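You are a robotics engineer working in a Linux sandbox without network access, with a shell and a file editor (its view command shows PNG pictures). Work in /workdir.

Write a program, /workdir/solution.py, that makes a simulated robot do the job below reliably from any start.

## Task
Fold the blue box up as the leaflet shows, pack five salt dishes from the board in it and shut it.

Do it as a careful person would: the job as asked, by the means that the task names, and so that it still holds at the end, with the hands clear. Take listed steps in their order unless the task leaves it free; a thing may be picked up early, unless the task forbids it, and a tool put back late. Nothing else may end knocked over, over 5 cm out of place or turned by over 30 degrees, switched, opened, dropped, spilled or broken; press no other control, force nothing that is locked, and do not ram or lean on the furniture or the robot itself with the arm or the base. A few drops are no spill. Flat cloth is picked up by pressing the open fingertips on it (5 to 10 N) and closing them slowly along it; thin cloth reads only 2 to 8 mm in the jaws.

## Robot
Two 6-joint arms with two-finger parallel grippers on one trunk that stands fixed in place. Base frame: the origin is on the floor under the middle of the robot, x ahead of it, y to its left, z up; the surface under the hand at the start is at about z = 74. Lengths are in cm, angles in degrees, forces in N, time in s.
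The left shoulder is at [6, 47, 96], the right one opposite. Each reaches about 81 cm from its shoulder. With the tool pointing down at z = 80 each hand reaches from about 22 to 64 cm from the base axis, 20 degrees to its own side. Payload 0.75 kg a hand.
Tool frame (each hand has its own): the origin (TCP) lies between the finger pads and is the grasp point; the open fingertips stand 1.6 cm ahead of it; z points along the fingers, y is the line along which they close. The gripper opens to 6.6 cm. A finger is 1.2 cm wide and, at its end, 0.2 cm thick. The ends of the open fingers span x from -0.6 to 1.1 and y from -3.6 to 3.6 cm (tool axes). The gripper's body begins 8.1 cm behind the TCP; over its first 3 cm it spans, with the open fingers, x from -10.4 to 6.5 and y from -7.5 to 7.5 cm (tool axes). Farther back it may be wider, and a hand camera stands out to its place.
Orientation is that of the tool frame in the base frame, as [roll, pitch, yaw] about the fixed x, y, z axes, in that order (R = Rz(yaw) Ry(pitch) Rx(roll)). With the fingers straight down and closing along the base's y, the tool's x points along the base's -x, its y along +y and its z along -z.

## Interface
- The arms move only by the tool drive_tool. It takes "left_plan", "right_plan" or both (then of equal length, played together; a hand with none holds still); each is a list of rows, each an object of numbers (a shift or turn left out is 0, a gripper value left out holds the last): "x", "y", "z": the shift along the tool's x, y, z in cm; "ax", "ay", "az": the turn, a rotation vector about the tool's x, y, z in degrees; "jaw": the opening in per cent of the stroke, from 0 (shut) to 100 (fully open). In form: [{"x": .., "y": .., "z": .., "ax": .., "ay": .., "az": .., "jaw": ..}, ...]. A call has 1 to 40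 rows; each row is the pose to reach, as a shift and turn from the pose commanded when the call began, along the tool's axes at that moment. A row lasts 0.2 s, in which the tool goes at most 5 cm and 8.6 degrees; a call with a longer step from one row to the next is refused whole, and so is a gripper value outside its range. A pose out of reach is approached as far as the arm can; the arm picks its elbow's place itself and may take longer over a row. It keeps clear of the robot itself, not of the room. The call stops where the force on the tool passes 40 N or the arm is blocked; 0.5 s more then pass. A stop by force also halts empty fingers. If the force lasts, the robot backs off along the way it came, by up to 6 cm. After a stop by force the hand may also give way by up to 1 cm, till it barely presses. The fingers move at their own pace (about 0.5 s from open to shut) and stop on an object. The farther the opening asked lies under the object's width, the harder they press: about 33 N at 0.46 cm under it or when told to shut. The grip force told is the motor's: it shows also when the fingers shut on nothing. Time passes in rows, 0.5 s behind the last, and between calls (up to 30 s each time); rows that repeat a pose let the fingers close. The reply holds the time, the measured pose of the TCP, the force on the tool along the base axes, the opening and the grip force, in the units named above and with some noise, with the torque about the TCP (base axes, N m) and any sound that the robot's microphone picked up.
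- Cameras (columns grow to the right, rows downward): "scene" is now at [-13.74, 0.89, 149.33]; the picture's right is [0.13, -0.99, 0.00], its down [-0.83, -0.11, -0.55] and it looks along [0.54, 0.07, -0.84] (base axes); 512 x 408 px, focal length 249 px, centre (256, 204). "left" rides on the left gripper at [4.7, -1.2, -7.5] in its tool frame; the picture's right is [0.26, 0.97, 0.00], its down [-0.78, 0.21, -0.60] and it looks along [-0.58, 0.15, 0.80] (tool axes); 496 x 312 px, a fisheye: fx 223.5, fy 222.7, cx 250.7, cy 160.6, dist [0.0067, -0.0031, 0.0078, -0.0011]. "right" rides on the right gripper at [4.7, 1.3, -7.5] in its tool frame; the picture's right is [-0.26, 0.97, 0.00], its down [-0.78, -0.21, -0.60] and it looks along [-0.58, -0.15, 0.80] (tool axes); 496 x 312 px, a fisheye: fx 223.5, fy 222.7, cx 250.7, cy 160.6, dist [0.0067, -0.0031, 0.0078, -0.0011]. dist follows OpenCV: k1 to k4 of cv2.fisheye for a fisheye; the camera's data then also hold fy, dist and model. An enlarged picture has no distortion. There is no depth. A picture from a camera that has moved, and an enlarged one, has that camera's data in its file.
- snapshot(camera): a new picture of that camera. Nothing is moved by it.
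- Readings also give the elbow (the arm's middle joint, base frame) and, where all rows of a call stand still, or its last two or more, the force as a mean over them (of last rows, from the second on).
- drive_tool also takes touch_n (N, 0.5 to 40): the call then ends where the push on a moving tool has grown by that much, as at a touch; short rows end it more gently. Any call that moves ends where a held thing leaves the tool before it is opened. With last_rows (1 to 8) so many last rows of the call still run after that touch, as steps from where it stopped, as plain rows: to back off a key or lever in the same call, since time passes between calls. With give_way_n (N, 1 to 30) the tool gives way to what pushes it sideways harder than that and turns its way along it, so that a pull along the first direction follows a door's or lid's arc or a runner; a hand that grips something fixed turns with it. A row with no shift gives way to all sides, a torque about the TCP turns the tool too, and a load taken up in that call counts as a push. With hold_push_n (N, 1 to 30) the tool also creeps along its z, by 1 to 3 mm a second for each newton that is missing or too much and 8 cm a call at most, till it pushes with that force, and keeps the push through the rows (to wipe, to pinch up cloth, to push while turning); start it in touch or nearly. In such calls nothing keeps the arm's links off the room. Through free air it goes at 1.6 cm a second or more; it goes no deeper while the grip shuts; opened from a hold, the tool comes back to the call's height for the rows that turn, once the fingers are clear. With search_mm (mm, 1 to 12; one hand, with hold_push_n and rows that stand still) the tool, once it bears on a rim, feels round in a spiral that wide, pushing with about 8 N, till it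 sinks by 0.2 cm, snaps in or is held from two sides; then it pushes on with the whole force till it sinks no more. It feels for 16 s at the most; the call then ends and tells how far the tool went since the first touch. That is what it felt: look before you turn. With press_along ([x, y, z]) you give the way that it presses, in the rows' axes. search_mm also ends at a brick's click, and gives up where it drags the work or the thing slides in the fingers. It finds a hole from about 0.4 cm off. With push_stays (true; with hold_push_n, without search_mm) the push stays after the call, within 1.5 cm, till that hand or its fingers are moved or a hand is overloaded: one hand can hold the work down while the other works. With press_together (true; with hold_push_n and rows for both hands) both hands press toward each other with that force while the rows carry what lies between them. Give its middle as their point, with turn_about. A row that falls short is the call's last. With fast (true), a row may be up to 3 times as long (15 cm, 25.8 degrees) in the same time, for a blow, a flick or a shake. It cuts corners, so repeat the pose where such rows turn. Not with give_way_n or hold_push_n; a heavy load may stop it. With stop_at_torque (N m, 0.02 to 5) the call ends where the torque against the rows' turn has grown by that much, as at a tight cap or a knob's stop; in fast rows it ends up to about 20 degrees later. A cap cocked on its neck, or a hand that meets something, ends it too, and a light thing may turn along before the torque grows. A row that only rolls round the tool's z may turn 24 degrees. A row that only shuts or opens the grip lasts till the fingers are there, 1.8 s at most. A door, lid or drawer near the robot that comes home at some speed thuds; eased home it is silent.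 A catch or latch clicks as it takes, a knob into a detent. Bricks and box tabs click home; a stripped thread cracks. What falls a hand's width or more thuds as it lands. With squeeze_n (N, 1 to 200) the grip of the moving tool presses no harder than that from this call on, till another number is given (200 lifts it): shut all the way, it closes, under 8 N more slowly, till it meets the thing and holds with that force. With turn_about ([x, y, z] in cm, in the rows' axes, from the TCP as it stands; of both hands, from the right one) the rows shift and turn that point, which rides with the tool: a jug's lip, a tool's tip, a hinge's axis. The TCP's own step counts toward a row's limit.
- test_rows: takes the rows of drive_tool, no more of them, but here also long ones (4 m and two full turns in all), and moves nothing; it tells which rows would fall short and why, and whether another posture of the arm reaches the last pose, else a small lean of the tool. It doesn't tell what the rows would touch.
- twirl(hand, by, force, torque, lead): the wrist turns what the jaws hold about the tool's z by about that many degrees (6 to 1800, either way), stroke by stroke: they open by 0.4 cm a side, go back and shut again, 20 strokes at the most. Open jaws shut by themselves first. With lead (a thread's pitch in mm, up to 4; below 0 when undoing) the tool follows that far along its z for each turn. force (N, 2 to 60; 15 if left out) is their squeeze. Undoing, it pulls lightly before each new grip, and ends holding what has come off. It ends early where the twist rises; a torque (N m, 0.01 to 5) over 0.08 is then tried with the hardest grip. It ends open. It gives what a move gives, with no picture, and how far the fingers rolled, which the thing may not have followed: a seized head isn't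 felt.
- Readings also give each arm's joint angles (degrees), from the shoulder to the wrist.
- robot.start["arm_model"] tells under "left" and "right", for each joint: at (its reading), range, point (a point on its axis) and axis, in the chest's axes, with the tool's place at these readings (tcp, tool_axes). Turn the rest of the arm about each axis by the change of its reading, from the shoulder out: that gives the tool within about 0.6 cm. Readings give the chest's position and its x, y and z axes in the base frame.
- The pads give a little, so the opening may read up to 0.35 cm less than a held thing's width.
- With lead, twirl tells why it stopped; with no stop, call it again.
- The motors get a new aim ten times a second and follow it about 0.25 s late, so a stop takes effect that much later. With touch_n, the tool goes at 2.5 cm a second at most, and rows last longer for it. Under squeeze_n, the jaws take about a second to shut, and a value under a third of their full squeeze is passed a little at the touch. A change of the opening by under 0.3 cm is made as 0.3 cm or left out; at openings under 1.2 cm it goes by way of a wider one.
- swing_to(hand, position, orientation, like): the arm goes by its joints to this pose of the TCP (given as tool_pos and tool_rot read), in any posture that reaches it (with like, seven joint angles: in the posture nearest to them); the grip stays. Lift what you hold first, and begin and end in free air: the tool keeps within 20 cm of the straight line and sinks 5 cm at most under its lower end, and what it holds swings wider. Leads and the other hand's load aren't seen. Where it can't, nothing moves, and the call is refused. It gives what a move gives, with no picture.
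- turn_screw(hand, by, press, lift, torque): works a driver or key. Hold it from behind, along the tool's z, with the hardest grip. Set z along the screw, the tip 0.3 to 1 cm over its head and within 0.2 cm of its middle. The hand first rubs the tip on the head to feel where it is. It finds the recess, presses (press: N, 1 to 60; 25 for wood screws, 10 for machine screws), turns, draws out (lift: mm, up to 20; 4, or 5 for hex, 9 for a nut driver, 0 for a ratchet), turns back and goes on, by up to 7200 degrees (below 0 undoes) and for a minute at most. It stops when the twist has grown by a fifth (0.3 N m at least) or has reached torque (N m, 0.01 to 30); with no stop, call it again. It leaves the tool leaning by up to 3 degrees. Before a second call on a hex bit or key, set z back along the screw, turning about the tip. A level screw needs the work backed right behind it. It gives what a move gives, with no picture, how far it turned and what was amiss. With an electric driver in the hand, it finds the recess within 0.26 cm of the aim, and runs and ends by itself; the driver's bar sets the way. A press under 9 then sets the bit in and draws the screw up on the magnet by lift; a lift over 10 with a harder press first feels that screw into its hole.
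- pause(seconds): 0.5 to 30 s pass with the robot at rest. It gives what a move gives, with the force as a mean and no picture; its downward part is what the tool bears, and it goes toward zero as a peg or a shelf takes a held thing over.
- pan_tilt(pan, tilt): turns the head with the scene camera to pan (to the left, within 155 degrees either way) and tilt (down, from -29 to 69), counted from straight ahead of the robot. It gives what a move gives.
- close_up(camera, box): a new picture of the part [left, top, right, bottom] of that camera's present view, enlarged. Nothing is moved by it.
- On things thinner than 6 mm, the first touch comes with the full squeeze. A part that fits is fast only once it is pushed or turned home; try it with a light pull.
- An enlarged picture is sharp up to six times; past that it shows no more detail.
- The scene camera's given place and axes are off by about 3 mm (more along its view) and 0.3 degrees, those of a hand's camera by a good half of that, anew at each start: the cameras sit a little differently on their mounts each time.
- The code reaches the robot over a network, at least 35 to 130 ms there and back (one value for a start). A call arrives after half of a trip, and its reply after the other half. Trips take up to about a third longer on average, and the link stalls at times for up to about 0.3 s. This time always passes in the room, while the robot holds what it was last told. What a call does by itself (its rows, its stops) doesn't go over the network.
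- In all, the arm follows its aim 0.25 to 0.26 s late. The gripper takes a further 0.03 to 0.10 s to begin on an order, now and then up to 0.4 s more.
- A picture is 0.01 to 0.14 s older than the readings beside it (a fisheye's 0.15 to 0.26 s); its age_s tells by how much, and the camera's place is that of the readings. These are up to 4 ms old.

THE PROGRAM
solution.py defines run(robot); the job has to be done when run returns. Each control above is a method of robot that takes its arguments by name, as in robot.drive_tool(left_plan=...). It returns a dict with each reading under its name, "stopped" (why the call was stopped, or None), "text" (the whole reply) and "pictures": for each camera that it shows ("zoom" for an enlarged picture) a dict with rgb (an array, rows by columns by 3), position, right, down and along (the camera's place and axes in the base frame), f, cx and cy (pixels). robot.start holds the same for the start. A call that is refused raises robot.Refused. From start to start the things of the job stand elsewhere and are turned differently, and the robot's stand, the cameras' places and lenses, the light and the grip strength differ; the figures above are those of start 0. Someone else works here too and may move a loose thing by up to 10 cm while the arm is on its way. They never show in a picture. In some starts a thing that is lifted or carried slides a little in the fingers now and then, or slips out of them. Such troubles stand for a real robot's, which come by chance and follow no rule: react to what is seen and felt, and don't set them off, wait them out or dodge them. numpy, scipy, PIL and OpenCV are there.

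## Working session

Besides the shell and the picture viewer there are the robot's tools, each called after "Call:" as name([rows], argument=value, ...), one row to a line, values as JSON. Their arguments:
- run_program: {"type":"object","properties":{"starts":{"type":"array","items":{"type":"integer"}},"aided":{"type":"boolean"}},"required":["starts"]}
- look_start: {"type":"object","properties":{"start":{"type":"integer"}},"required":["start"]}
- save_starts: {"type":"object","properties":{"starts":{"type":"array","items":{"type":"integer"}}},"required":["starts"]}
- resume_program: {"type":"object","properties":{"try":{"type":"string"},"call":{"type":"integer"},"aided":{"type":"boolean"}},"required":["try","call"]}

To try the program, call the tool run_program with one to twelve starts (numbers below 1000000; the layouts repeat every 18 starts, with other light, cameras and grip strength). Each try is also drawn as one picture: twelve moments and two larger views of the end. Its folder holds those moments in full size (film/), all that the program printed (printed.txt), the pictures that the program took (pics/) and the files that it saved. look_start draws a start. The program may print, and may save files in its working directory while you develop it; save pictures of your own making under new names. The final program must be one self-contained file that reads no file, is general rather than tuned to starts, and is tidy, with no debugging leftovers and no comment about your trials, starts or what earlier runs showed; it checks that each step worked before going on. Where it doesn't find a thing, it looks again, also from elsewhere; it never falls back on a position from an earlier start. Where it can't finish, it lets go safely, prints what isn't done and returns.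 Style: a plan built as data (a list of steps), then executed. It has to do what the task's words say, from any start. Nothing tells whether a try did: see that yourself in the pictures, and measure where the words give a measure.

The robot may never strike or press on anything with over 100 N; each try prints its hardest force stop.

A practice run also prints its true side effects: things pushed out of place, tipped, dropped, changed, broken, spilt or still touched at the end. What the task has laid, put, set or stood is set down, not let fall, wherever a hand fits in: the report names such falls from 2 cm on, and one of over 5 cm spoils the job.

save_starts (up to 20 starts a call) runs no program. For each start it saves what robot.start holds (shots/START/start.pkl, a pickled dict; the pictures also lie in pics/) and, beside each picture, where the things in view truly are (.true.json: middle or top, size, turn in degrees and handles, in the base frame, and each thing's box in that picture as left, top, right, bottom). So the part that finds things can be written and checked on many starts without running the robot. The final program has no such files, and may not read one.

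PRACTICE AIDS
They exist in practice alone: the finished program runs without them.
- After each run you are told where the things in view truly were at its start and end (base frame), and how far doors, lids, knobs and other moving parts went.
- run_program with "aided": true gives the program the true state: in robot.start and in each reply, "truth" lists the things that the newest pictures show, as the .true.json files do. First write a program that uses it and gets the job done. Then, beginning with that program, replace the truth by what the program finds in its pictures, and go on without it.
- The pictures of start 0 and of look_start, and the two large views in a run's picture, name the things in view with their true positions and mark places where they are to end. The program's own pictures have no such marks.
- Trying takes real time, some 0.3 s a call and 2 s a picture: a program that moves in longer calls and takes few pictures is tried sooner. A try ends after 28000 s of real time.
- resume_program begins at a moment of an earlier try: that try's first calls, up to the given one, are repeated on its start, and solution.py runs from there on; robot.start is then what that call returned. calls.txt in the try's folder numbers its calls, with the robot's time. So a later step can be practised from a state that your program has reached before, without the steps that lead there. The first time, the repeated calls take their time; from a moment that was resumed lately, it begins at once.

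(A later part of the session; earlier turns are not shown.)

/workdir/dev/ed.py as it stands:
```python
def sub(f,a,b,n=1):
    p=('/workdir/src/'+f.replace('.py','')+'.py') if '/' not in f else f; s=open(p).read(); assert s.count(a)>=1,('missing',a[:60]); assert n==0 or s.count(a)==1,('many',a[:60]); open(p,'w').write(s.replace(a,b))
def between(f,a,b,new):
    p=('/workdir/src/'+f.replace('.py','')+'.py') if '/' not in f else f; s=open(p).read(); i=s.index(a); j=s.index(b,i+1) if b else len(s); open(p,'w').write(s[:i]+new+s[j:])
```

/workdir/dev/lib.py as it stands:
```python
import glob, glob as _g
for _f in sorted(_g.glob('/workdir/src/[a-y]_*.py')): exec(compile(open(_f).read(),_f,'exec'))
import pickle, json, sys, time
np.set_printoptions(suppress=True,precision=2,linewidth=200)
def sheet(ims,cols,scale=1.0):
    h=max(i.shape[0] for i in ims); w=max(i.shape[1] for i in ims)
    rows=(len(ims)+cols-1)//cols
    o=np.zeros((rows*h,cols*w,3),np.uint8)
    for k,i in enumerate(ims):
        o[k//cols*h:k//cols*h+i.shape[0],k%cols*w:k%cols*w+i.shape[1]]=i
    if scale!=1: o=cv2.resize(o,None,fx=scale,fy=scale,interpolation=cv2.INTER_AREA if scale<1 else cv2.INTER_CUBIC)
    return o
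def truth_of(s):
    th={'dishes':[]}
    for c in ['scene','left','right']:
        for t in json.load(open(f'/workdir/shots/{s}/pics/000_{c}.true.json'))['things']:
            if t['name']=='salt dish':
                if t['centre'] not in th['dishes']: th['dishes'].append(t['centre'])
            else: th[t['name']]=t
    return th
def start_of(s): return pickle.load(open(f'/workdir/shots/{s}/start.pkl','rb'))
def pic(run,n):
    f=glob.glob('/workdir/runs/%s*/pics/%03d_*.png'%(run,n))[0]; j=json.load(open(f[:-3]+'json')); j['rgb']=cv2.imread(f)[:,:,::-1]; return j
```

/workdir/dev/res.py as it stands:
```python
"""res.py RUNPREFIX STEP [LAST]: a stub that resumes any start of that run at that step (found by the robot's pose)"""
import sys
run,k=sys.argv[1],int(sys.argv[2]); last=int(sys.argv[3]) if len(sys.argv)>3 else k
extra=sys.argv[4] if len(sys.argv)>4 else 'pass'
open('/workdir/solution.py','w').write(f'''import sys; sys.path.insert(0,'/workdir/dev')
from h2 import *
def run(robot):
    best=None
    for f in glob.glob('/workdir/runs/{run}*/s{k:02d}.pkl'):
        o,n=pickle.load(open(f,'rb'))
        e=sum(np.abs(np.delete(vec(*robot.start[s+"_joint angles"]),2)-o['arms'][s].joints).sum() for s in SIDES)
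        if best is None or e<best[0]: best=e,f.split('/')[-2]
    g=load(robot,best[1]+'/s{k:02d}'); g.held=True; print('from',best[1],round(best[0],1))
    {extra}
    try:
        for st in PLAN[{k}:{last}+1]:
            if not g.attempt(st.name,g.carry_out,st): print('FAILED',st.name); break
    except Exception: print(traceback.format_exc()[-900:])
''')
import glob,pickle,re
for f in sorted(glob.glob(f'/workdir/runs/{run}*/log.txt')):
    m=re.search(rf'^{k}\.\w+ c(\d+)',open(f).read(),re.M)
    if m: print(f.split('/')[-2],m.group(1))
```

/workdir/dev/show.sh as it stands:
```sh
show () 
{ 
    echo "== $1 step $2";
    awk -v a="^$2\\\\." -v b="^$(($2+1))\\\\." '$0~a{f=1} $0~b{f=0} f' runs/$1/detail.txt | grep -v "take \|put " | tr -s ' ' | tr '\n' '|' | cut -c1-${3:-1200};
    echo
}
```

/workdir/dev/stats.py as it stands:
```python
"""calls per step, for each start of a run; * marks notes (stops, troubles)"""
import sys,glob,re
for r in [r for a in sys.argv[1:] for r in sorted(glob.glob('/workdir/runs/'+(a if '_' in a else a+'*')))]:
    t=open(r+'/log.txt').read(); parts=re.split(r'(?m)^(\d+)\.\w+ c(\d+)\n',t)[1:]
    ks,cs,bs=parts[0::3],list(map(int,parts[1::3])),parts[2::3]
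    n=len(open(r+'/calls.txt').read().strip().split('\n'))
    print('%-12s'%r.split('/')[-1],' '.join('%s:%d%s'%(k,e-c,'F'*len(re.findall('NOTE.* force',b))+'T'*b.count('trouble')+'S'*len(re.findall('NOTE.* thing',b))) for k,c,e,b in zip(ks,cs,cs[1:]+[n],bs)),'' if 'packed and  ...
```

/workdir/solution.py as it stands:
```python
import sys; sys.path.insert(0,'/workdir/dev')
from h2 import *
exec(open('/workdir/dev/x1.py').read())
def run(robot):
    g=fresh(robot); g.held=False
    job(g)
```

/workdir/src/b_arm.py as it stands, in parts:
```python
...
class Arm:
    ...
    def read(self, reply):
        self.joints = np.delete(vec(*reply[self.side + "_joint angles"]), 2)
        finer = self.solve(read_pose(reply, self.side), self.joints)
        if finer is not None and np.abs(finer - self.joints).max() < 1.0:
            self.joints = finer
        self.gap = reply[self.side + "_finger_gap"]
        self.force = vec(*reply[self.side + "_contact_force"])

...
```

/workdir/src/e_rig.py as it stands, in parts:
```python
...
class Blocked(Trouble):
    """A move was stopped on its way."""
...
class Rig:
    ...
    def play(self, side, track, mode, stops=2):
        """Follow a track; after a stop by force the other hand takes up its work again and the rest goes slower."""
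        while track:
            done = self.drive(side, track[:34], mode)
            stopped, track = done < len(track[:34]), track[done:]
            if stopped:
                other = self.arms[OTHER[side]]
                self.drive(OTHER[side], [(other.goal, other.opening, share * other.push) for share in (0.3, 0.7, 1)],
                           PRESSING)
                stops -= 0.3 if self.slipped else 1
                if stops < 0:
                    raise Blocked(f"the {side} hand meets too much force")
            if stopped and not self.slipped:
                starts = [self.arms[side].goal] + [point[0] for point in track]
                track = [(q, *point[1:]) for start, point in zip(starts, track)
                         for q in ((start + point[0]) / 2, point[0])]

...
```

```bash
cd /workdir; cp -r src old/src_ctx9; python3 dev/stats.py 124 | cut -c1-330; for d in runs/124_start*; do echo $(basename $d) $(grep -o "dishes [0-9]+[0-9]" $d/detail.txt | tail -1) $(tail -1 $d/detail.txt | cut -c1-80); done; source dev/show.sh; grep -n "NOTE\|trouble" runs/124_start89/detail.txt | cut -c1-160
```

```text
124_start102 0:9 1:28 2:12 3:32 4:19F 5:20 6:19 7:28 8:34 9:31 10:33 11:17 12:27 13:15 14:20 15:29 16:22 17:19 18:23 19:20 20:20 21:20 22:20 23:31 24:13 
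124_start106 1:29 2:12 3:32 4:18 5:20 6:20 7:28 8:33 9:32 10:32 11:17 12:25 13:15 14:20 15:38 16:21 17:18 18:31 19:20 20:20 21:20 22:20 23:37 
124_start75  0:9 1:28 2:11 3:32 4:18 5:19 6:20 7:27 8:34 9:32 10:33 11:16 12:24 13:15 14:20 15:29 16:21 17:18 18:33 19:20 20:19 21:20 22:20 23:31 24:24 
124_start77  1:28 2:12 3:32 4:18F 5:20 6:20 7:27 8:21 9:30 10:31 11:17 12:26 13:15 14:21 15:29 16:21 17:20 18:24 19:20 20:20 21:20 22:36T 23:35 
124_start80  1:27 2:12 3:22 4:20F 5:19 6:20 7:28 8:21 9:31 10:31 11:17 12:27 13:15 14:20 15:29 16:22 17:19 18:36F 19:38 20:20 21:20 22:20 23:38 
124_start89  1:41 2:12 3:31 4:18 5:20 6:20 7:28 8:21 9:31 10:105FFFFFFTT 11:17 12:24 13:15 14:20 15:29 16:21 17:19 18:43 19:20 20:20 21:20 22:20 23:37 
124_start90  1:36 2:12 3:32 4:19F 5:20 6:20 7:28 8:33 9:31 10:33 11:17 12:27 13:15 14:20 15:39 16:21 17:20 18:24 19:20 20:19 21:19 22:20 23:35 
124_start91  1:28 2:12 3:32 4:20F 5:20 6:20 7:28 8:33 9:31 10:31 11:17 12:25 13:15 14:20 15:29 16:20 17:19 18:22 19:35T 20:20 21:20 22:20 23:35 
124_start92  1:28 2:12 3:32 4:19F 5:20 6:20 7:28 8:33 9:32 10:31 11:17 12:26 13:15 14:20 15:29 16:21 17:21 18:33 19:40 20:20 21:20 22:19 23:36 
124_start93  0:9 1:28 2:12 3:31 4:19F 5:20 6:20 7:27 8:40 9:31 10:33 11:28 12:26 13:15 14:20 15:29 16:22 17:19 18:24 19:20 20:20 21:20 22:20 23:34 24:24 
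124_start94  0:9 1:28 2:12 3:32 4:21F 5:19 6:19 7:28 8:40 9:31 10:33 11:17 12:24 13:15 14:20 15:29 16:20 17:20 18:24 19:20 20:20 21:20 22:19 23:33 24:13 
124_start95  1:29 2:12 3:32 4:19F 5:20 6:19 7:27 8:33 9:31 10:31 11:16 12:27 13:15 14:20 15:29 16:21 17:20 18:24 19:35T 20:19 21:19 22:20 23:37 
124_start102 dishes 0+0 cpu 62 of 92
124_start106 dishes 0+5 cpu 63 of 94
124_start75 dishes 0+0 cpu 60 of 90
124_start77 dishes 0+5 cpu 60 of 85
124_start80 dishes 0+5 cpu 62 of 88
124_start89 dishes 0+5 cpu 67 of 94
124_start90 dishes 0+5 cpu 69 of 94
124_start91 dishes 0+5 cpu 60 of 85
124_start92 dishes 0+5 cpu 61 of 89
124_start93 dishes 0+0 cpu 64 of 94
124_start94 dishes 0+0 cpu 64 of 92
124_start95 dishes 0+5 cpu 62 of 88
48:  NOTE 292 r7 r held
49:  NOTE 298 r4 r force
50:  NOTE 300 r6 r force
51:  NOTE 302 r11 r force
52:   trouble the right hand meets too much force
56:  NOTE 324 r8 r held
57:  NOTE 330 r4 r force
58:  NOTE 332 r6 r force
59:  NOTE 334 r12 r force
60:   trouble the right hand meets too much force
74:  NOTE 408  click, click
```

```bash
cd /workdir; sed -n 40,72p runs/124_start89/detail.txt | cut -c1-200; source dev/show.sh; show 124_start77 22 700; show 124_start91 19 700; show 124_start95 19 700; show 124_start80 18 900; show 124_start80 19 900; show 124_start93 24 900
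```

```text
   right ear 1.5 [152, 0, 180]
   left holder 1.3 [6.6, [-11, 8], 0, 12]
  [270] lbe=85
10.crease_by_lever c270
   right slide 1.5 [0, 0]
  [281] rs=92
   right lever 1.5 [50, -5]
   left pin 0.6 [[-7.3, 1.0], 25, 24, -12]
  NOTE 292 r7 r held
  NOTE 298 r4 r force
  NOTE 300 r6 r force
  NOTE 302 r11 r force
   trouble the right hand meets too much force
  [310] (37.0 -13.9 5) 
   right lever 1.5 [50, -5]
   left pin 0.7 [[-7.3, 4.0], -50, 12, 12]
  NOTE 324 r8 r held
  NOTE 330 r4 r force
  NOTE 332 r6 r force
  NOTE 334 r12 r force
   trouble the right hand meets too much force
  [342] (38.0 -13.3 2) front=7
   right slide 1.5 [0, 0]
   right lever 1.5 [50, -5]
   left pin 0.6 [[-7.3, 1.0], 25, 24, -12]
  [361] front=4 TILT 4
  [375] front=22
11.raise_front c375
   right under_flap 1.5 [-12.4, 10, 30, -12]
   left holder 1.3 [6.6, [4.5, 4.5], -25, 30]
  [392] front=42
12.roll_front c392
   right roll 1.0 [180, -7.0, -12]
== 124_start77 step 22
22.pack_dish c520| board err 0.4 0| trouble a dish is not where it was seen| right slide 1.5 [-3, 5]| board err 0.4 0| gap 3.85| gap 3.85| gap 3.85| board err 0.4 0| dishes 0+5 |

== 124_start91 step 19
19.pack_dish c470| board err 0.7 0| gap 3.23| gap 3.23| trouble a dish is not held| board err 0.7 0| board err 0.7 0| gap 3.81| gap 3.81| gap 3.81| board err 0.7 0| dishes 3+2 |

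== 124_start95 step 19
19.pack_dish c473| board err 0.5 0| gap 3.19| gap 3.19| trouble a dish is not held| board err 0.5 0| board err 0.5 0| gap 3.81| gap 3.81| gap 3.81| board err 0.5 0| dishes 3+2 |

== 124_start80 step 18
18.pack_dish c428| right slide 1.5 [-3, 5]| [433] back=34| board err 0.5 1| dishes 5+0 | gap 3.85| gap 3.85| NOTE 452 r1 r force| gap 3.85| board err 0.5 1| dishes 4+1 |

== 124_start80 step 19
19.pack_dish c464| board err 0.5 1| gap 3.85| gap 3.85| gap 3.85| board err 0.5 1| board err 0.5 1| gap 3.95| gap 3.95| gap 3.95| board err 0.5 1| dishes 3+2 |

== 124_start93 step 24
24.push_board c615| dishes 0+0 | left pushing 1.5 [1, 0, 0, 15]| wished [-2.7 -6.5] board [43.5 11.5] 68.0 true None| left pushing 1.5 [1, 0, 0, 15]| wished [-2.3 -5.5] board [41.5 6. ] 68.0 true None|The box is folded, packed and shut.|cpu 64 of 94|
```

```bash
cd /workdir; grep -h "NOTE.*held" runs/1[012]?_start*/detail.txt | wc -l; for d in runs/1[012]?_start*; do awk -v n=$(basename $d) '/^[0-9]+\.[a-z_]+ c/{st=$1} /NOTE.*held/{printf "%s %s %s; ", n, st, $2}' $d/detail.txt 2>/dev/null; done; echo; for d in runs/1[012]?_start*; do awk -v n=$(basename $d) '/^[0-9]+\.[a-z_]+ c/{st=$1} /not held|not where|cannot be set/{printf "%s %s %s; ", n, st, $5 $6}' $d/detail.txt 2>/dev/null; done; echo; cat dev/h2.py | head -150
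```

```text
19
102_start38 10.crease_by_lever 270; 102_start41 12.roll_front 342; 102_start52 12.roll_front 343; 102_start52 12.roll_front 345; 104_start41 12.roll_front 369; 107_start41  341; 111_start46 12.roll_front 397; 113_start41 12.roll_front 367; 115_start67 12.roll_front 396; 118_start55 12.roll_front 317; 122_start75 12.roll_front 445; 122_start78 12.roll_front 328; 122_start79 12.roll_front 357; 122_start81 12.roll_front 323; 122_start84 12.roll_front 353; 122_start94 12.roll_front 496; 124_start89 10.crease_by_lever 292; 124_start89 10.crease_by_lever 324; 124_start92 12.roll_front 339; 
115_start55 21.pack_dish notwhere; 115_start56 19.pack_dish notwhere; 115_start70 18.pack_dish notheld; 118_start72 21.pack_dish notheld; 122_start78 19.pack_dish notheld; 124_start77 22.pack_dish notwhere; 124_start91 19.pack_dish notheld; 124_start95 19.pack_dish notheld; 
exec(open('/workdir/dev/lib.py').read())
import builtins,os,traceback
_log=open('log.txt','w')
_det=open('detail.txt','w')
def detail(*a): builtins.print(*a,file=_det,flush=True)
def print(*a,**k): builtins.print(*a,file=_log,flush=True); detail(*a)
def things(r):
    T=r.get('truth') or []; return T['things'] if isinstance(T,dict) else T
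class Counted:
    def __init__(s,robot,n=0): s.r=robot;s.n=n;s.start=robot.start;s.Refused=robot.Refused;s.T={};s.pics=[];s.dishes=[]
    def __getattr__(s,k):
        f=getattr(s.r,k)
        def call(**kw):
            s.n+=1; r=s.last=f(**kw)
            if k in('snapshot','close_up'):
                s.T.update({t['name']:t for t in things(r)}); s.dishes=[t for t in things(r) if t['name']=='salt dish']
            extra=[l.replace('heard: ','').replace(' hand out of reach, approached as far as the arm can',' OOR')[:150] for l in r['text'].split('\n') if k in('drive_tool','pause') and not l.startswith(("time_s","left_","right_","chest","head","left joints","right joints","stops so far","stopped in"))]
            if extra or r['stopped']: print('  NOTE',s.n,re.sub(r'stopped in row (\d+) \((\w)\w+ hand\): the (\w+).*',r'r\1 \2 \3',r['stopped'] or '')[:40],*extra)
            return r
        return call
TN={'front wall':'front','wall top':'top','inner wall':'inner','back wall':'back','left lid wing':'left wing','right lid wing':'right wing','lid flap':'tuck'}
def short(n): return ''.join(w[0] for w in n.split()) if ' ' in n else n
def where(g,b=None): b=b or g.box; return '(%.1f %.1f %.0f)'%(*b.pose[:2,3],rotvec(b.pose[:3,:3])[2])
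def true_angles(T): return {TN.get(n[9:],n[9:]):t['now'] for n,t in T.items() if 'now' in t and n.startswith('blue box')}
def true_pose(T,table):
    P=[];Q=[]
    for n,t in T.items():
        loc={'':(0,0),'left side':(0,HALF_Y),'right side':(0,-HALF_Y),'front':(-HALF_X,0),'back':(HALF_X,0)}.get(TN.get(n[9:],n[9:])) if n.startswith('blue box') else None
        if loc is not None: P.append(loc); Q.append((t.get('pivot') or t['centre'])[:2])
    if len(P)<2: return None
    P=np.array(P,float);Q=np.array(Q);a=P-P.mean(0);b=Q-Q.mean(0)
    R=rot_z(np.degrees(np.arctan2((a[:,0]*b[:,1]-a[:,1]*b[:,0]).sum(),(a*b).sum()))); p=Q.mean(0)-R[:2,:2]@P.mean(0)
    return frame(R,(*p,table))
def pack_view(v): return dict(rgb=v.rgb,f=v.focal[0],fy=v.focal[1],cx=v.centre[0],cy=v.centre[1],model='fisheye' if v.dist is not None else None,dist=v.dist),v.pose
_k=[0]
class Dev(Job):
    cheat=False; verbose=False; record=True; held=False; mag=3.5; focus=(2,0,2); stepname=''
    def note(s,*w):
        if 1:
            (print if s.verbose or w[0] not in SIDES+('calibrated','landed','gap','lower') or w[0] in SIDES and w[2][0]<0.35 else detail)('  ',*[('%.1f %s'%(x[0],[v if isinstance(v,str) else np.round(v,1).tolist() if not (isinstance(v,tuple) and isinstance(v[0],str)) else v for v in x[1]]) if isinstance(x,tuple) else x) for x in w])
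    def save(s,name=None):
        d={k:v for k,v in s.__dict__.items() if k not in ('robot','scene','cheat','verbose','held','record','focus','mag') and not callable(v)}
        d['scene_packed']=(dict(pack_view(s.scene)[0],rgb=np.zeros(s.scene.rgb.shape[:2]+(0,))),s.scene.pose)
        pickle.dump((d,s.robot.n),open((name or 'c%d'%s.robot.n)+'.pkl','wb'))
    def changes(s,A):
        t=' '.join('%s=%.0f'%(short(n),A[n]) for n in CREASES if n in A and abs(A[n]-s.shown.get(n,0))>2.5)
        s.shown.update({n:A[n] for n in A if abs(A[n]-s.shown.get(n,0))>2.5}); return t
    def peek(s,tag='',side=None,cam=None):
        s.robot.T={}; v=s.zoom(s.box.at(*s.focus)[None],57/s.mag/1.0*0.9)
        if cam: v=s.hand_view(cam)
        _k[0]+=1; im=v.rgb[:,:,::-1].copy(); cv2.putText(im,'[%d] %s'%(s.robot.n,tag),(5,20),0,0.6,(0,0,255),2); cv2.imwrite('p%03d.png'%_k[0],im)
        shown,s.shown=s.shown,getattr(s,'dshown',{}); txt='  [%d] p%d %s %s'%(s.robot.n,_k[0],tag,s.changes(true_angles(s.robot.T))); s.dshown,s.shown=s.shown,shown
        if s.robot.T.get('blue box',{}).get('tilt',0)>2: txt+=' TILT %d'%s.robot.T['blue box']['tilt']
        if side: a=s.arms[side]; txt+=' tip %s F %s gap %.2f'%(apply(inverse(s.box.pose),a.tip()[:3,3]),a.force.round(),a.gap)
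        (detail if tag=='held' else print)(txt)
    def check(s,side):
        if s.held: s.peek('held',side=side)
    def track_box(s,views,expect,far):
        T=s.robot.T; prior=s.box; A=true_angles(T); pose=true_pose(T,s.table); mine=None
        if pose is not None:
            if not hasattr(s,'fudge'): s.fudge=s.box.pose[:2,3]-pose[:2,3]
            pose[:2,3]+=s.fudge
        s.known={**getattr(s,'known',prior.angles),**(expect or {}),**A}; true=Box(prior.pose if pose is None else pose,s.known); npiv=sum('blue box'+n in T for n in ('',' left side',' right side',' front wall',' back wall'))
        if s.record:
            pickle.dump(dict(views=[pack_view(v) for v in views],prior=(prior.pose,prior.angles),expect=expect,true=(true.pose,true.angles),known=list(A),T=T,step=s.stepname,
                hands=[(a.tip(),a.gap,a.limbs(a.joints+a.offset)) for a in s.arms.values()],things=(s.board,s.leaflet,s.loose,s.packed)),open('d%04d.pkl'%s.robot.n,'wb'))
        err=''; ok=0
        if s.cheat: s.box=true
        else:
            t0=time.process_time(); ok=super().track_box(views,expect,far); s.cpu=getattr(s,'cpu',0)+time.process_time()-t0
            if T:
                d,a=apart(s.box.pose,true.pose)
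                err=' '.join((['pose %.2f %.1f'%(d,a)] if npiv>2 and (d>0.5 or a>1.5) else [])+['%s %.0f/%.0f'%(short(n),s.box.angles[n],A[n]) for n in A if abs(s.box.angles[n]-A[n])>6 and (n in expect or abs(s.box.angles[n]-A[n])>10)])
                key=re.sub(r'[-\d./ ]','',err); err=' ERR '+err if err and key!=getattr(s,'errkey','') else ''; s.errkey=key
        show=true if npiv>2 else s.box
        d,a=apart(prior.pose,show.pose); txt=(where(s,show)+' ' if d>0.5 or a>2.5 else '')+s.changes(A if T else s.box.angles)+err
        if T.get('blue box',{}).get('tilt',0)>2: txt+=' TILT %d'%T['blue box']['tilt']
        if ok>10: txt+=' MISFIT %d'%ok
        if txt: print('  [%d]'%s.robot.n,txt)
        return ok
    def look(s,expect=None):
        s.robot.T={}; super().look(expect)
    def carry_out(s,step):
        s.stepname=step.name
        if not s.meets(step.need): s.save('s%02d'%PLAN.index(step)); print('%d.%s c%d'%(PLAN.index(step),step.action[0],s.robot.n))
        super().carry_out(step)
    def count_dishes(s):
        super().count_dishes(); true=np.array([t['centre'][:2] for t in s.robot.dishes]).reshape(-1,2)
        mine=np.array([d[:2] for d in s.loose]+[s.box.at(*d)[:2] for d in s.packed]).reshape(-1,2)
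        err=cdist(mine,true-0+getattr(s,'fudge',0)).min(1).round(1) if len(true) and len(mine) else ''
        txt='   dishes %d+%d %s'%(len(s.loose),len(s.packed),'err %.1f'%max(err) if len(err) and max(err)>0.6 else '')
        b=s.robot.T.get('board')
        if b:
            e=np.linalg.norm(s.board[:2,3]-getattr(s,'fudge',0)-b['centre'][:2]); y=abs((rotvec(s.board[:3,:3])[2]-b.get('yaw',0)+90)%180-90); detail('   board err %.1f %.0f'%(e,y))
            if e>1 or y>4: print('   BOARD ERR %.1f %.0f'%(e,y))
        if txt[:20]!=getattr(s,'dtxt',''): print(txt)
        s.dtxt=txt[:20]
    def push_board(s,*a):
        w=getattr(s,a[1])(); super().push_board(*a); t=s.robot.T.get('board',{}); print('   wished',w[:2].round(1),'board',s.board[:2,3].round(1),rotvec(s.board[:3,:3])[2].round(),'true',t.get('centre','')[:2],t.get('yaw'))
    def survey(s):
        super().survey(); print('   box',where(s),'board',s.board[:2,3],rotvec(s.board[:3,:3])[2].round(),'leaflet',s.leaflet[:2,3],rotvec(s.leaflet[:3,:3])[2].round(),len(s.loose))
def load(robot,path,cls=None):
    g=(cls or Dev).__new__(cls or Dev)
    o,n=pickle.load(open(_g.glob('/workdir/runs/%s*/%s.pkl'%tuple(path.split('/')))[0],'rb'))
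    p,pose=o.pop('scene_packed'); g.scene=View(dict(p,rgb=np.zeros(p['rgb'].shape[:2]+(3,),np.uint8)),pose)
    g.locked=list(TRAY) if o['box'].angles['back']>8 else []; g.board_home=shifted(o['board'],-o.get('pushed',0))
    g.__dict__.update(o); g.robot=Counted(robot,n); g.shown=dict(g.box.angles)
    return g
def fresh(robot,cls=None):
    c=Counted(robot); g=(cls or Dev)(c); g.shown={}; return g
```

```bash
cd /workdir; sed -n 470,492p runs/124_start91/calls.txt | tr '\n' ';'; ls runs/124_start91/pics | grep png | tail -75 | tr '\n' ' '; cat src/e_watch*; grep -n "def dishes_in" -B2 -A32 src/*
```

```text
470 1038.2 s close_up;471 1038.8 s close_up;472 1044.2 s drive_tool;473 1044.3 s close_up;474 1045.6 s pause;475 1045.7 s snapshot;476 1048.1 s drive_tool;477 1049.0 s drive_tool;478 1051.0 s drive_tool;479 1052.8 s drive_tool;480 1055.6 s drive_tool;481 1055.7 s close_up;482 1057.3 s drive_tool;483 1061.5 s drive_tool;484 1061.5 s close_up;485 1061.8 s close_up;486 1062.2 s close_up;487 1067.4 s drive_tool;488 1067.5 s close_up;489 1068.8 s pause;490 1068.8 s snapshot;491 1071.2 s drive_tool;492 1072.0 s drive_tool;363_zoom.png 365_left.png 367_right.png 370_zoom.png 377_zoom.png 389_zoom.png 391_left.png 393_right.png 399_zoom.png 407_zoom.png 409_right.png 411_zoom.png 419_zoom.png 421_zoom.png 428_zoom.png 430_right.png 433_zoom.png 440_zoom.png 443_zoom.png 448_zoom.png 457_zoom.png 459_left.png 461_right.png 465_zoom.png 469_zoom.png 478_zoom.png 480_left.png 482_right.png 485_zoom.png 490_zoom.png 498_zoom.png 500_left.png 502_right.png 506_zoom.png 508_zoom.png 510_right.png 518_zoom.png 524_zoom.png 525_zoom.png 526_zoom.png 528_zoom.png 530_left.png 536_zoom.png 539_zoom.png 540_zoom.png 541_zoom.png 543_zoom.png 545_left.png 554_zoom.png 560_zoom.png 561_zoom.png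 562_zoom.png 564_zoom.png 566_left.png 574_zoom.png 580_zoom.png 581_zoom.png 582_zoom.png 584_zoom.png 586_left.png 595_zoom.png 601_zoom.png 602_zoom.png 603_zoom.png 605_zoom.png 607_left.png 615_zoom.png 621_zoom.png 622_zoom.png 625_zoom.png 629_zoom.png 636_zoom.png 652_zoom.png 654_left.png 656_right.png # ---------------------------------------------------------------- looking

class Watcher(Rig):
    """The arms with what the cameras tell of the table."""

    def __init__(self, robot):
        super().__init__(robot)
        self.table, self.box, self.board, self.leaflet = 74.0, None, None, None
        self.loose, self.packed = [], []        # dishes on the table or the board, and dishes in the box's axes
        self.clutter = np.zeros((0, 3))         # what else lies about
        self.board_home = None                  # where the board lay at first
        self.locked = []                        # the creases that cannot turn any more
        self.things = np.zeros((1, 3))          # points of all that the hands and the box must keep off
        self.scene_error = np.zeros(6)
        self.scene = self.scene_view(robot.start["pictures"]["scene"])

    def note(self, *what):
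        pass

    def check(self, side):
        pass

    def scene_view(self, picture):
        return View(picture, camera_frame(picture) @ nudge(self.scene_error))

    def overview(self):
        self.scene = self.scene_view(self.robot.snapshot(camera="scene")["pictures"]["scene"])
        return self.scene

    def zoom(self, points, margin=3.0):
        """An enlarged picture from the scene camera that holds these points."""
        pixels, size = self.scene.project(points), vec(*self.scene.rgb.shape[1::-1])
        border = margin * self.scene.focal[0] / np.linalg.norm(np.mean(points, 0) - self.scene.pose[:3, 3])
        half = size / 2 * np.clip(((np.ptp(pixels, axis=0) + 2 * border) / size).max(), 1 / 6, 1)
        middle = np.clip((pixels.min(0) + pixels.max(0)) / 2, half, size - half)
        part = [int(v) for v in np.r_[middle - half, middle + half]]
        return self.scene_view(self.robot.close_up(camera="scene", box=part)["pictures"]["zoom"])

    def hand_view(self, side):
        self.wait(0.5)
        arm = self.arms[side]
        return View(self.robot.snapshot(camera=side)["pictures"][side], arm.eye(arm.joints))

    def take_stock(self, without=None, board=True):
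        dishes = [dish for dish in self.loose if dish is not without] + [self.box.at(*dish) for dish in self.packed]
        movable = [apply(self.board, BOARD_POINTS)] + [dish + DISH_POINTS for dish in dishes]
        self.things = np.concatenate([self.clutter, apply(self.leaflet, LEAFLET_POINTS)] + movable * board)

    def dishes_in(self, view):
        """The dishes that a view shows, each on the level of what it stands on."""
        eye, dishes = view.pose[:3, 3], find_dishes(view, self.board[2, 3])
        for k, dish in enumerate(dishes):
            if np.any(np.abs(apply(inverse(self.board), dish)[:2]) > BOARD_SIZE[:2] / 2):
                sight = dish + 0.72 * DISH_HEIGHT * Z_AXIS - eye
                dishes[k] = dish + sight * (self.table + CARD - dish[2]) / sight[2]
        return dishes

    def count_dishes(self):
        """See where the board lies, which dishes are in the box and where the others stand."""
        around = np.r_[apply(self.board, BOARD_POINTS), self.box.at(0, HALF_Y, 0)[None], self.box.at(0, -HALF_Y, 0)[None]]
        for margin in (9, 20):
            view = self.zoom(around, margin)
            self.board = find_board(view, self.table, self.board[:3, 3])
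            dishes = self.dishes_in(view)
            if len(dishes) == DISH_COUNT:
                break
        local = [apply(inverse(self.box.pose), dish) for dish in dishes]
        inside = [abs(x) < HALF_X and abs(y) < HALF_Y for x, y, _ in local]
        self.packed = [dish for dish, packed in zip(local, inside) if packed]
        self.loose = [dish for dish, packed in zip(dishes, inside) if not packed]
        self.take_stock()

    def track_box(self, views, expect, far):
        """Fit the box to some views; tells by how much the first of them disagrees with it."""
        evidence = [Evidence(view, self.box.pose[:3, 3], apply(self.leaflet, LEAFLET_OUTLINE)) for view in views]
        self.box = follow_box(self.box, evidence, expect, self.locked, far)
        return evidence[0].misfit(self.box)

    def look(self, expect=None):
        """See where the box lies and how it is folded; `expect` are the angles that the last step should have left."""
        far, expect = False, expect or {}
        for allowed in (14, 14, 25, 40, 40):
            before, card = self.box.pose, np.r_[self.box.points()[0], self.box.folded(expect).points()[0]]
            near = [side for side, arm in self.arms.items() if expect and cdist(card, [arm.tip()[:3, 3]]).min() < 14]
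            views = [self.zoom(card, 14 if far else 3)] + [self.hand_view(side) for side in near]
            agrees = self.track_box(views, expect, far) < allowed
            if agrees and not far and apart(before, self.box.pose)[0] < 2.5:
                return
            far = not agrees and not far
        raise Trouble("the box is not seen as it should be")
src/e_watch.py-47-        self.things = np.concatenate([self.clutter, apply(self.leaflet, LEAFLET_POINTS)] + movable * board)
src/e_watch.py-48-
src/e_watch.py:49:    def dishes_in(self, view):
src/e_watch.py-50-        """The dishes that a view shows, each on the level of what it stands on."""
src/e_watch.py-51-        eye, dishes = view.pose[:3, 3], find_dishes(view, self.board[2, 3])
src/e_watch.py-52-        for k, dish in enumerate(dishes):
src/e_watch.py-53-            if np.any(np.abs(apply(inverse(self.board), dish)[:2]) > BOARD_SIZE[:2] / 2):
src/e_watch.py-54-                sight = dish + 0.72 * DISH_HEIGHT * Z_AXIS - eye
src/e_watch.py-55-                dishes[k] = dish + sight * (self.table + CARD - dish[2]) / sight[2]
src/e_watch.py-56-        return dishes
src/e_watch.py-57-
src/e_watch.py-58-    def count_dishes(self):
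src/e_watch.py-59-        """See where the board lies, which dishes are in the box and where the others stand."""
src/e_watch.py-60-        around = np.r_[apply(self.board, BOARD_POINTS), self.box.at(0, HALF_Y, 0)[None], self.box.at(0, -HALF_Y, 0)[None]]
src/e_watch.py-61-        for margin in (9, 20):
src/e_watch.py-62-            view = self.zoom(around, margin)
src/e_watch.py-63-            self.board = find_board(view, self.table, self.board[:3, 3])
src/e_watch.py-64-            dishes = self.dishes_in(view)
src/e_watch.py-65-            if len(dishes) == DISH_COUNT:
src/e_watch.py-66-                break
src/e_watch.py-67-        local = [apply(inverse(self.box.pose), dish) for dish in dishes]
src/e_watch.py-68-        inside = [abs(x) < HALF_X and abs(y) < HALF_Y for x, y, _ in local]
src/e_watch.py-69-        self.packed = [dish for dish, packed in zip(local, inside) if packed]
src/e_watch.py-70-        self.loose = [dish for dish, packed in zip(dishes, inside) if not packed]
src/e_watch.py-71-        self.take_stock()
src/e_watch.py-72-
src/e_watch.py-73-    def track_box(self, views, expect, far):
src/e_watch.py-74-        """Fit the box to some views; tells by how much the first of them disagrees with it."""
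src/e_watch.py-75-        evidence = [Evidence(view, self.box.pose[:3, 3], apply(self.leaflet, LEAFLET_OUTLINE)) for view in views]
src/e_watch.py-76-        self.box = follow_box(self.box, evidence, expect, self.locked, far)
src/e_watch.py-77-        return evidence[0].misfit(self.box)
src/e_watch.py-78-
src/e_watch.py-79-    def look(self, expect=None):
src/e_watch.py-80-        """See where the box lies and how it is folded; `expect` are the angles that the last step should have left."""
src/e_watch.py-81-        far, expect = False, expect or {}
```

```bash
cd /workdir; python3 - <<'EOF'
import cv2,numpy as np
d='runs/124_start91/pics/'
ims=[cv2.resize(cv2.imread(d+n+'.png'),(620,420)) for n in ('526_zoom','541_zoom','530_left','545_left')]
cv2.imwrite('v/a.png',np.vstack([np.hstack(ims[:2]),np.hstack(ims[2:])]))
EOF
ls -la v/a.png
```

```text
-rw-r--r-- 1 agent agent 1085895 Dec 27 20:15 v/a.png
```

View /workdir/v/a.png

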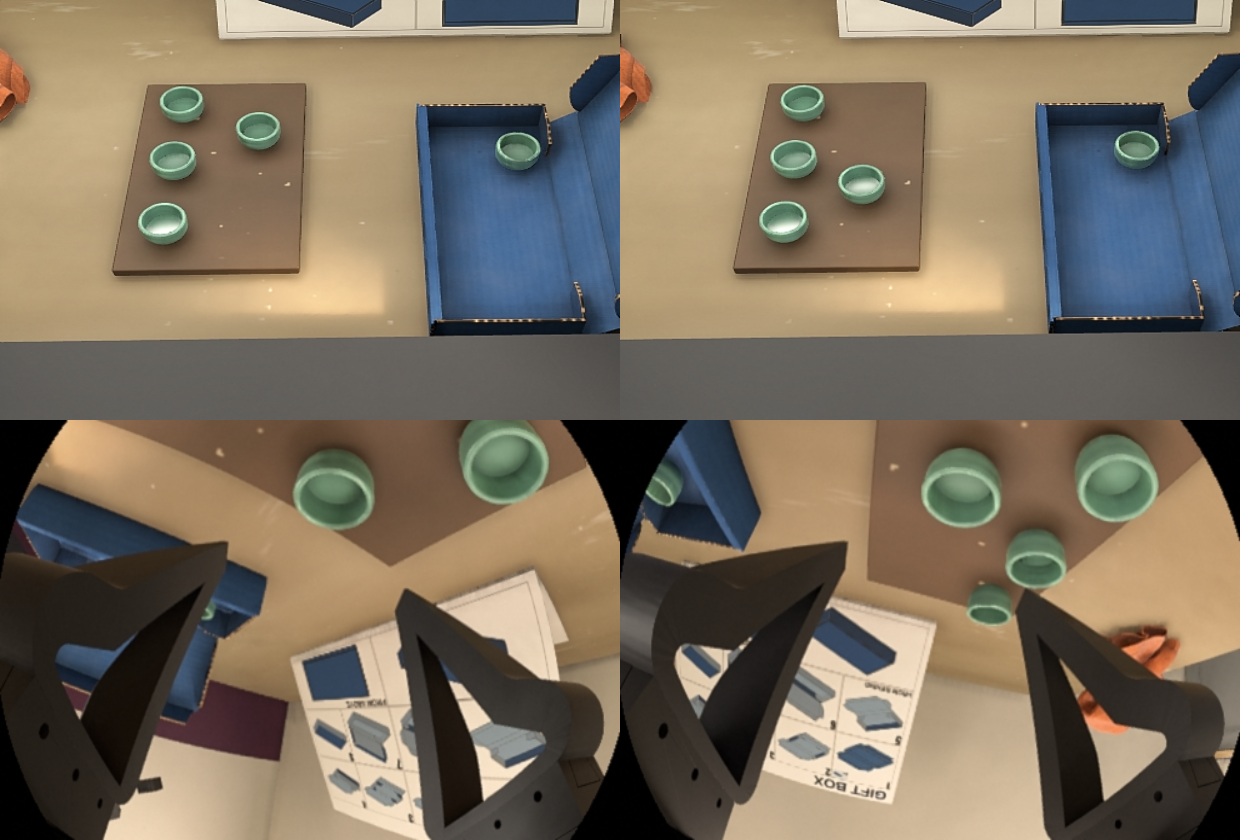

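```bash
cd /workdir; python3 - <<'EOF'
exec(open('/workdir/dev/ed.py').read())
sub('e_rig','''                stops -= 0.3 if self.slipped else 1
''','''                if self.slipped and self.arms[side].gap < 0.08:
                    raise Blocked(f"the card slips from the {side} hand")
                stops -= 0.3 if self.slipped else 1
''')
EOF
python3 dev/res.py 124_start89 10 10
```

```text
124_start89 270
```

Call:
resume_program(try="124_start89", call=270, aided=true)

```text
start 89: the program ran to its end; ended at 716 s after 77 calls; force stops 0; side effects: none; picture: runs/125_start89/film.png
truly, at the start (base frame, cm): blue box middle [32.8, -13.0, 74.1], turned -105.0 degrees; salt dish middle [56.8, 19.6, 76.4], turned -73.0 degrees; blue box inside top [32.9, -13.1, 74.3], turned -105.0 degrees; salt dish middle [43.1, 23.4, 76.4], turned -73.0 degrees; salt dish middle [58.4, 28.1, 76.4], turned -73.0 degrees; salt dish middle [49.2, 17.3, 76.4], turned -73.0 degrees; salt dish middle [50.8, 25.8, 76.4], turned -73.0 degrees; blue box back wall middle [40.6, -15.2, 74.1], turned to -0.0 degrees (shut 90.0, open 0.0); blue box front wall middle [24.9, -10.8, 74.1], turned to -0.0 degrees (shut 90.0, open 0.0); blue box left side middle [36.8, 1.6, 74.1], turned to 0.0 degrees (shut 90.0, open 0.0); blue box wall top middle [22.7, -10.2, 74.1], turned to -0.0 degrees (shut 90.0, open 0.0); blue box left back ear middle [44.6, -0.6, 74.1], turned to 0.0 degrees (shut 90.0, open 0.0); blue box inner wall middle [20.6, -9.6, 74.1], turned to -0.0 degrees (shut 90.0, open 0.0); blue box left front ear middle [28.9, 3.7, 74.1], turned to 0.0 degrees (shut 90.0, open 0.0); blue box lid middle [47.9, -17.2, 74.1], turned to -0.0 degrees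 (shut 90.0, open 0.0); blue box left lid wing middle [51.9, -3.7, 74.1], turned to 0.0 degrees (shut 90.0, open 0.0)
truly, at the end (base frame, cm): blue box middle [36.1, -14.3, 74.2], turned -85.0 degrees; salt dish middle [56.8, 19.6, 76.4], turned -73.0 degrees; blue box inside top [36.2, -14.3, 74.3], turned -85.0 degrees; salt dish middle [58.4, 28.1, 76.4], turned -73.0 degrees; salt dish middle [49.2, 17.3, 76.4], turned -73.0 degrees; salt dish middle [50.8, 25.8, 76.4], turned -73.0 degrees; blue box inner wall middle [24.0, -15.3, 76.8], turned to 0.0 degrees (shut 90.0, open 0.0); blue box wall top middle [26.0, -15.1, 75.9], turned to 1.4 degrees (shut 90.0, open 0.0); blue box front wall middle [28.1, -14.9, 74.9], turned to 24.0 degrees (shut 90.0, open 0.0); blue box right side middle [37.1, -27.4, 76.2], turned to 90.9 degrees (shut 90.0, open 0.0); blue box right back ear middle [42.8, -24.7, 76.1], turned to 89.4 degrees (shut 90.0, open 0.0); blue box right front ear middle [31.0, -25.4, 76.1], turned to 88.2 degrees (shut 90.0, open 0.0); blue box left front ear middle [29.3, -4.0, 76.1], turned to 87.2 degrees (shut 90.0, open 0.0); blue box left side middle [35.0, -1.1, 76.2], turned to 88.6 degrees (shut 90.0, open 0.0); blue box right lid wing middle [53.1, -27.1, 74.2], turned to 0.3 degrees (shut 90.0, open 0.0); blue box back wall middle [44.2, -13.6, 74.2], turned to -0.4 degrees (shut 90.0, open 0.0)
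truly, parts that move: blue box back wall turns from 90 (shut) to 0 (open) degrees: -0 at the start, -1.2 to 10.4 on the way, -0.4 at the end; blue box front wall turns from 90 (shut) to 0 (open) degrees: -0 at the start, -0.5 to 46.3 on the way, 24 at the end; blue box left side turns from 90 (shut) to 0 (open) degrees: 0 at the start, 0 to 160 on the way, 88.6 at the end; blue box wall top turns from 90 (shut) to 0 (open) degrees: -0 at the start, -0 to 1.6 on the way, 1.4 at the end; blue box left back ear turns from 90 (shut) to 0 (open) degrees: 0 at the start, -76.9 to 144.6 on the way, 85.2 at the end; blue box inner wall turns from 90 (shut) to 0 (open) degrees: -0 at the start, -0 to -0 on the way, 0 at the end; blue box left front ear turns from 90 (shut) to 0 (open) degrees: 0 at the start, -76.9 to 148.6 on the way, 87.2 at the end; blue box lid turns from 90 (shut) to 0 (open) degrees: -0 at the start, -0 to 1 on the way, 0 at the end
```

```bash
cd /workdir; cut -c1-200 runs/125_start89/detail.txt; cat dev/build.py; cat src/head.txt
```

```text
from 124_start89 0.9
10.crease_by_lever c270
   right slide 1.5 [0, 0]
  [274] back=0 lid=0 rfe=89 rbe=90
  [280] p1 held rs=92 rfe=89 rbe=90 tip [ 5.82 -5.96  1.29] F [-8. -5.  5.] gap 0.19
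   right lever 1.5 [50, -5]
   left pin 0.6 [[-7.3, 1.0], 25, 24, -12]
  [284] lbe=85
  NOTE 293 r7 r held
   trouble the card slips from the right hand
   right lever 1.5 [50, -5]
   left pin 0.6 [[-7.3, 1.0], 25, 24, -12]
  NOTE 314 r8 r held
   trouble the card slips from the right hand
  [322] front=7
   right lever 1.5 [50, -5]
   left pin 0.4 [[-7.3, 1.0], 25, 24, -12]
  [332]  TILT 5
  [338] p2 held front=46 ls=89 lfe=87 rs=90 TILT 48 tip [ -1.6  -13.44   7.16] F [  8.  11. -14.] gap 0.21
  [347] front=24
"""builds /workdir/solution.py from src, without the hooks"""
import glob,re
text='\n\n\n'.join(open(f).read().strip('\n') for f in sorted(glob.glob('/workdir/src/[a-y]_*.py')))+'\n'
text=re.sub(r'    def (note|check)\(self.*\n        pass\n\n','',text)
text=re.sub(r'(?m)^ *self\.(note|check)\(.*\)\n','',text)
head=open('/workdir/src/head.txt').read()
compile(head+text,'s','exec'); assert 'self.note' not in text and 'self.check' not in text
open('/workdir/solution.py','w').write(head+text); print(len((head+text).split('\n')),'lines')
"""Fold the blue box as its leaflet shows, pack the five salt dishes in it and shut it.

The flat blank is found in the scene camera's picture and serves to calibrate the cameras and the joints.
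A model of the box, with an angle for each crease, is then fitted to new pictures before and after every move.
PLAN, at the end of this file, lists the steps with the angles that each must leave; a step is repeated until they show.
"""
```

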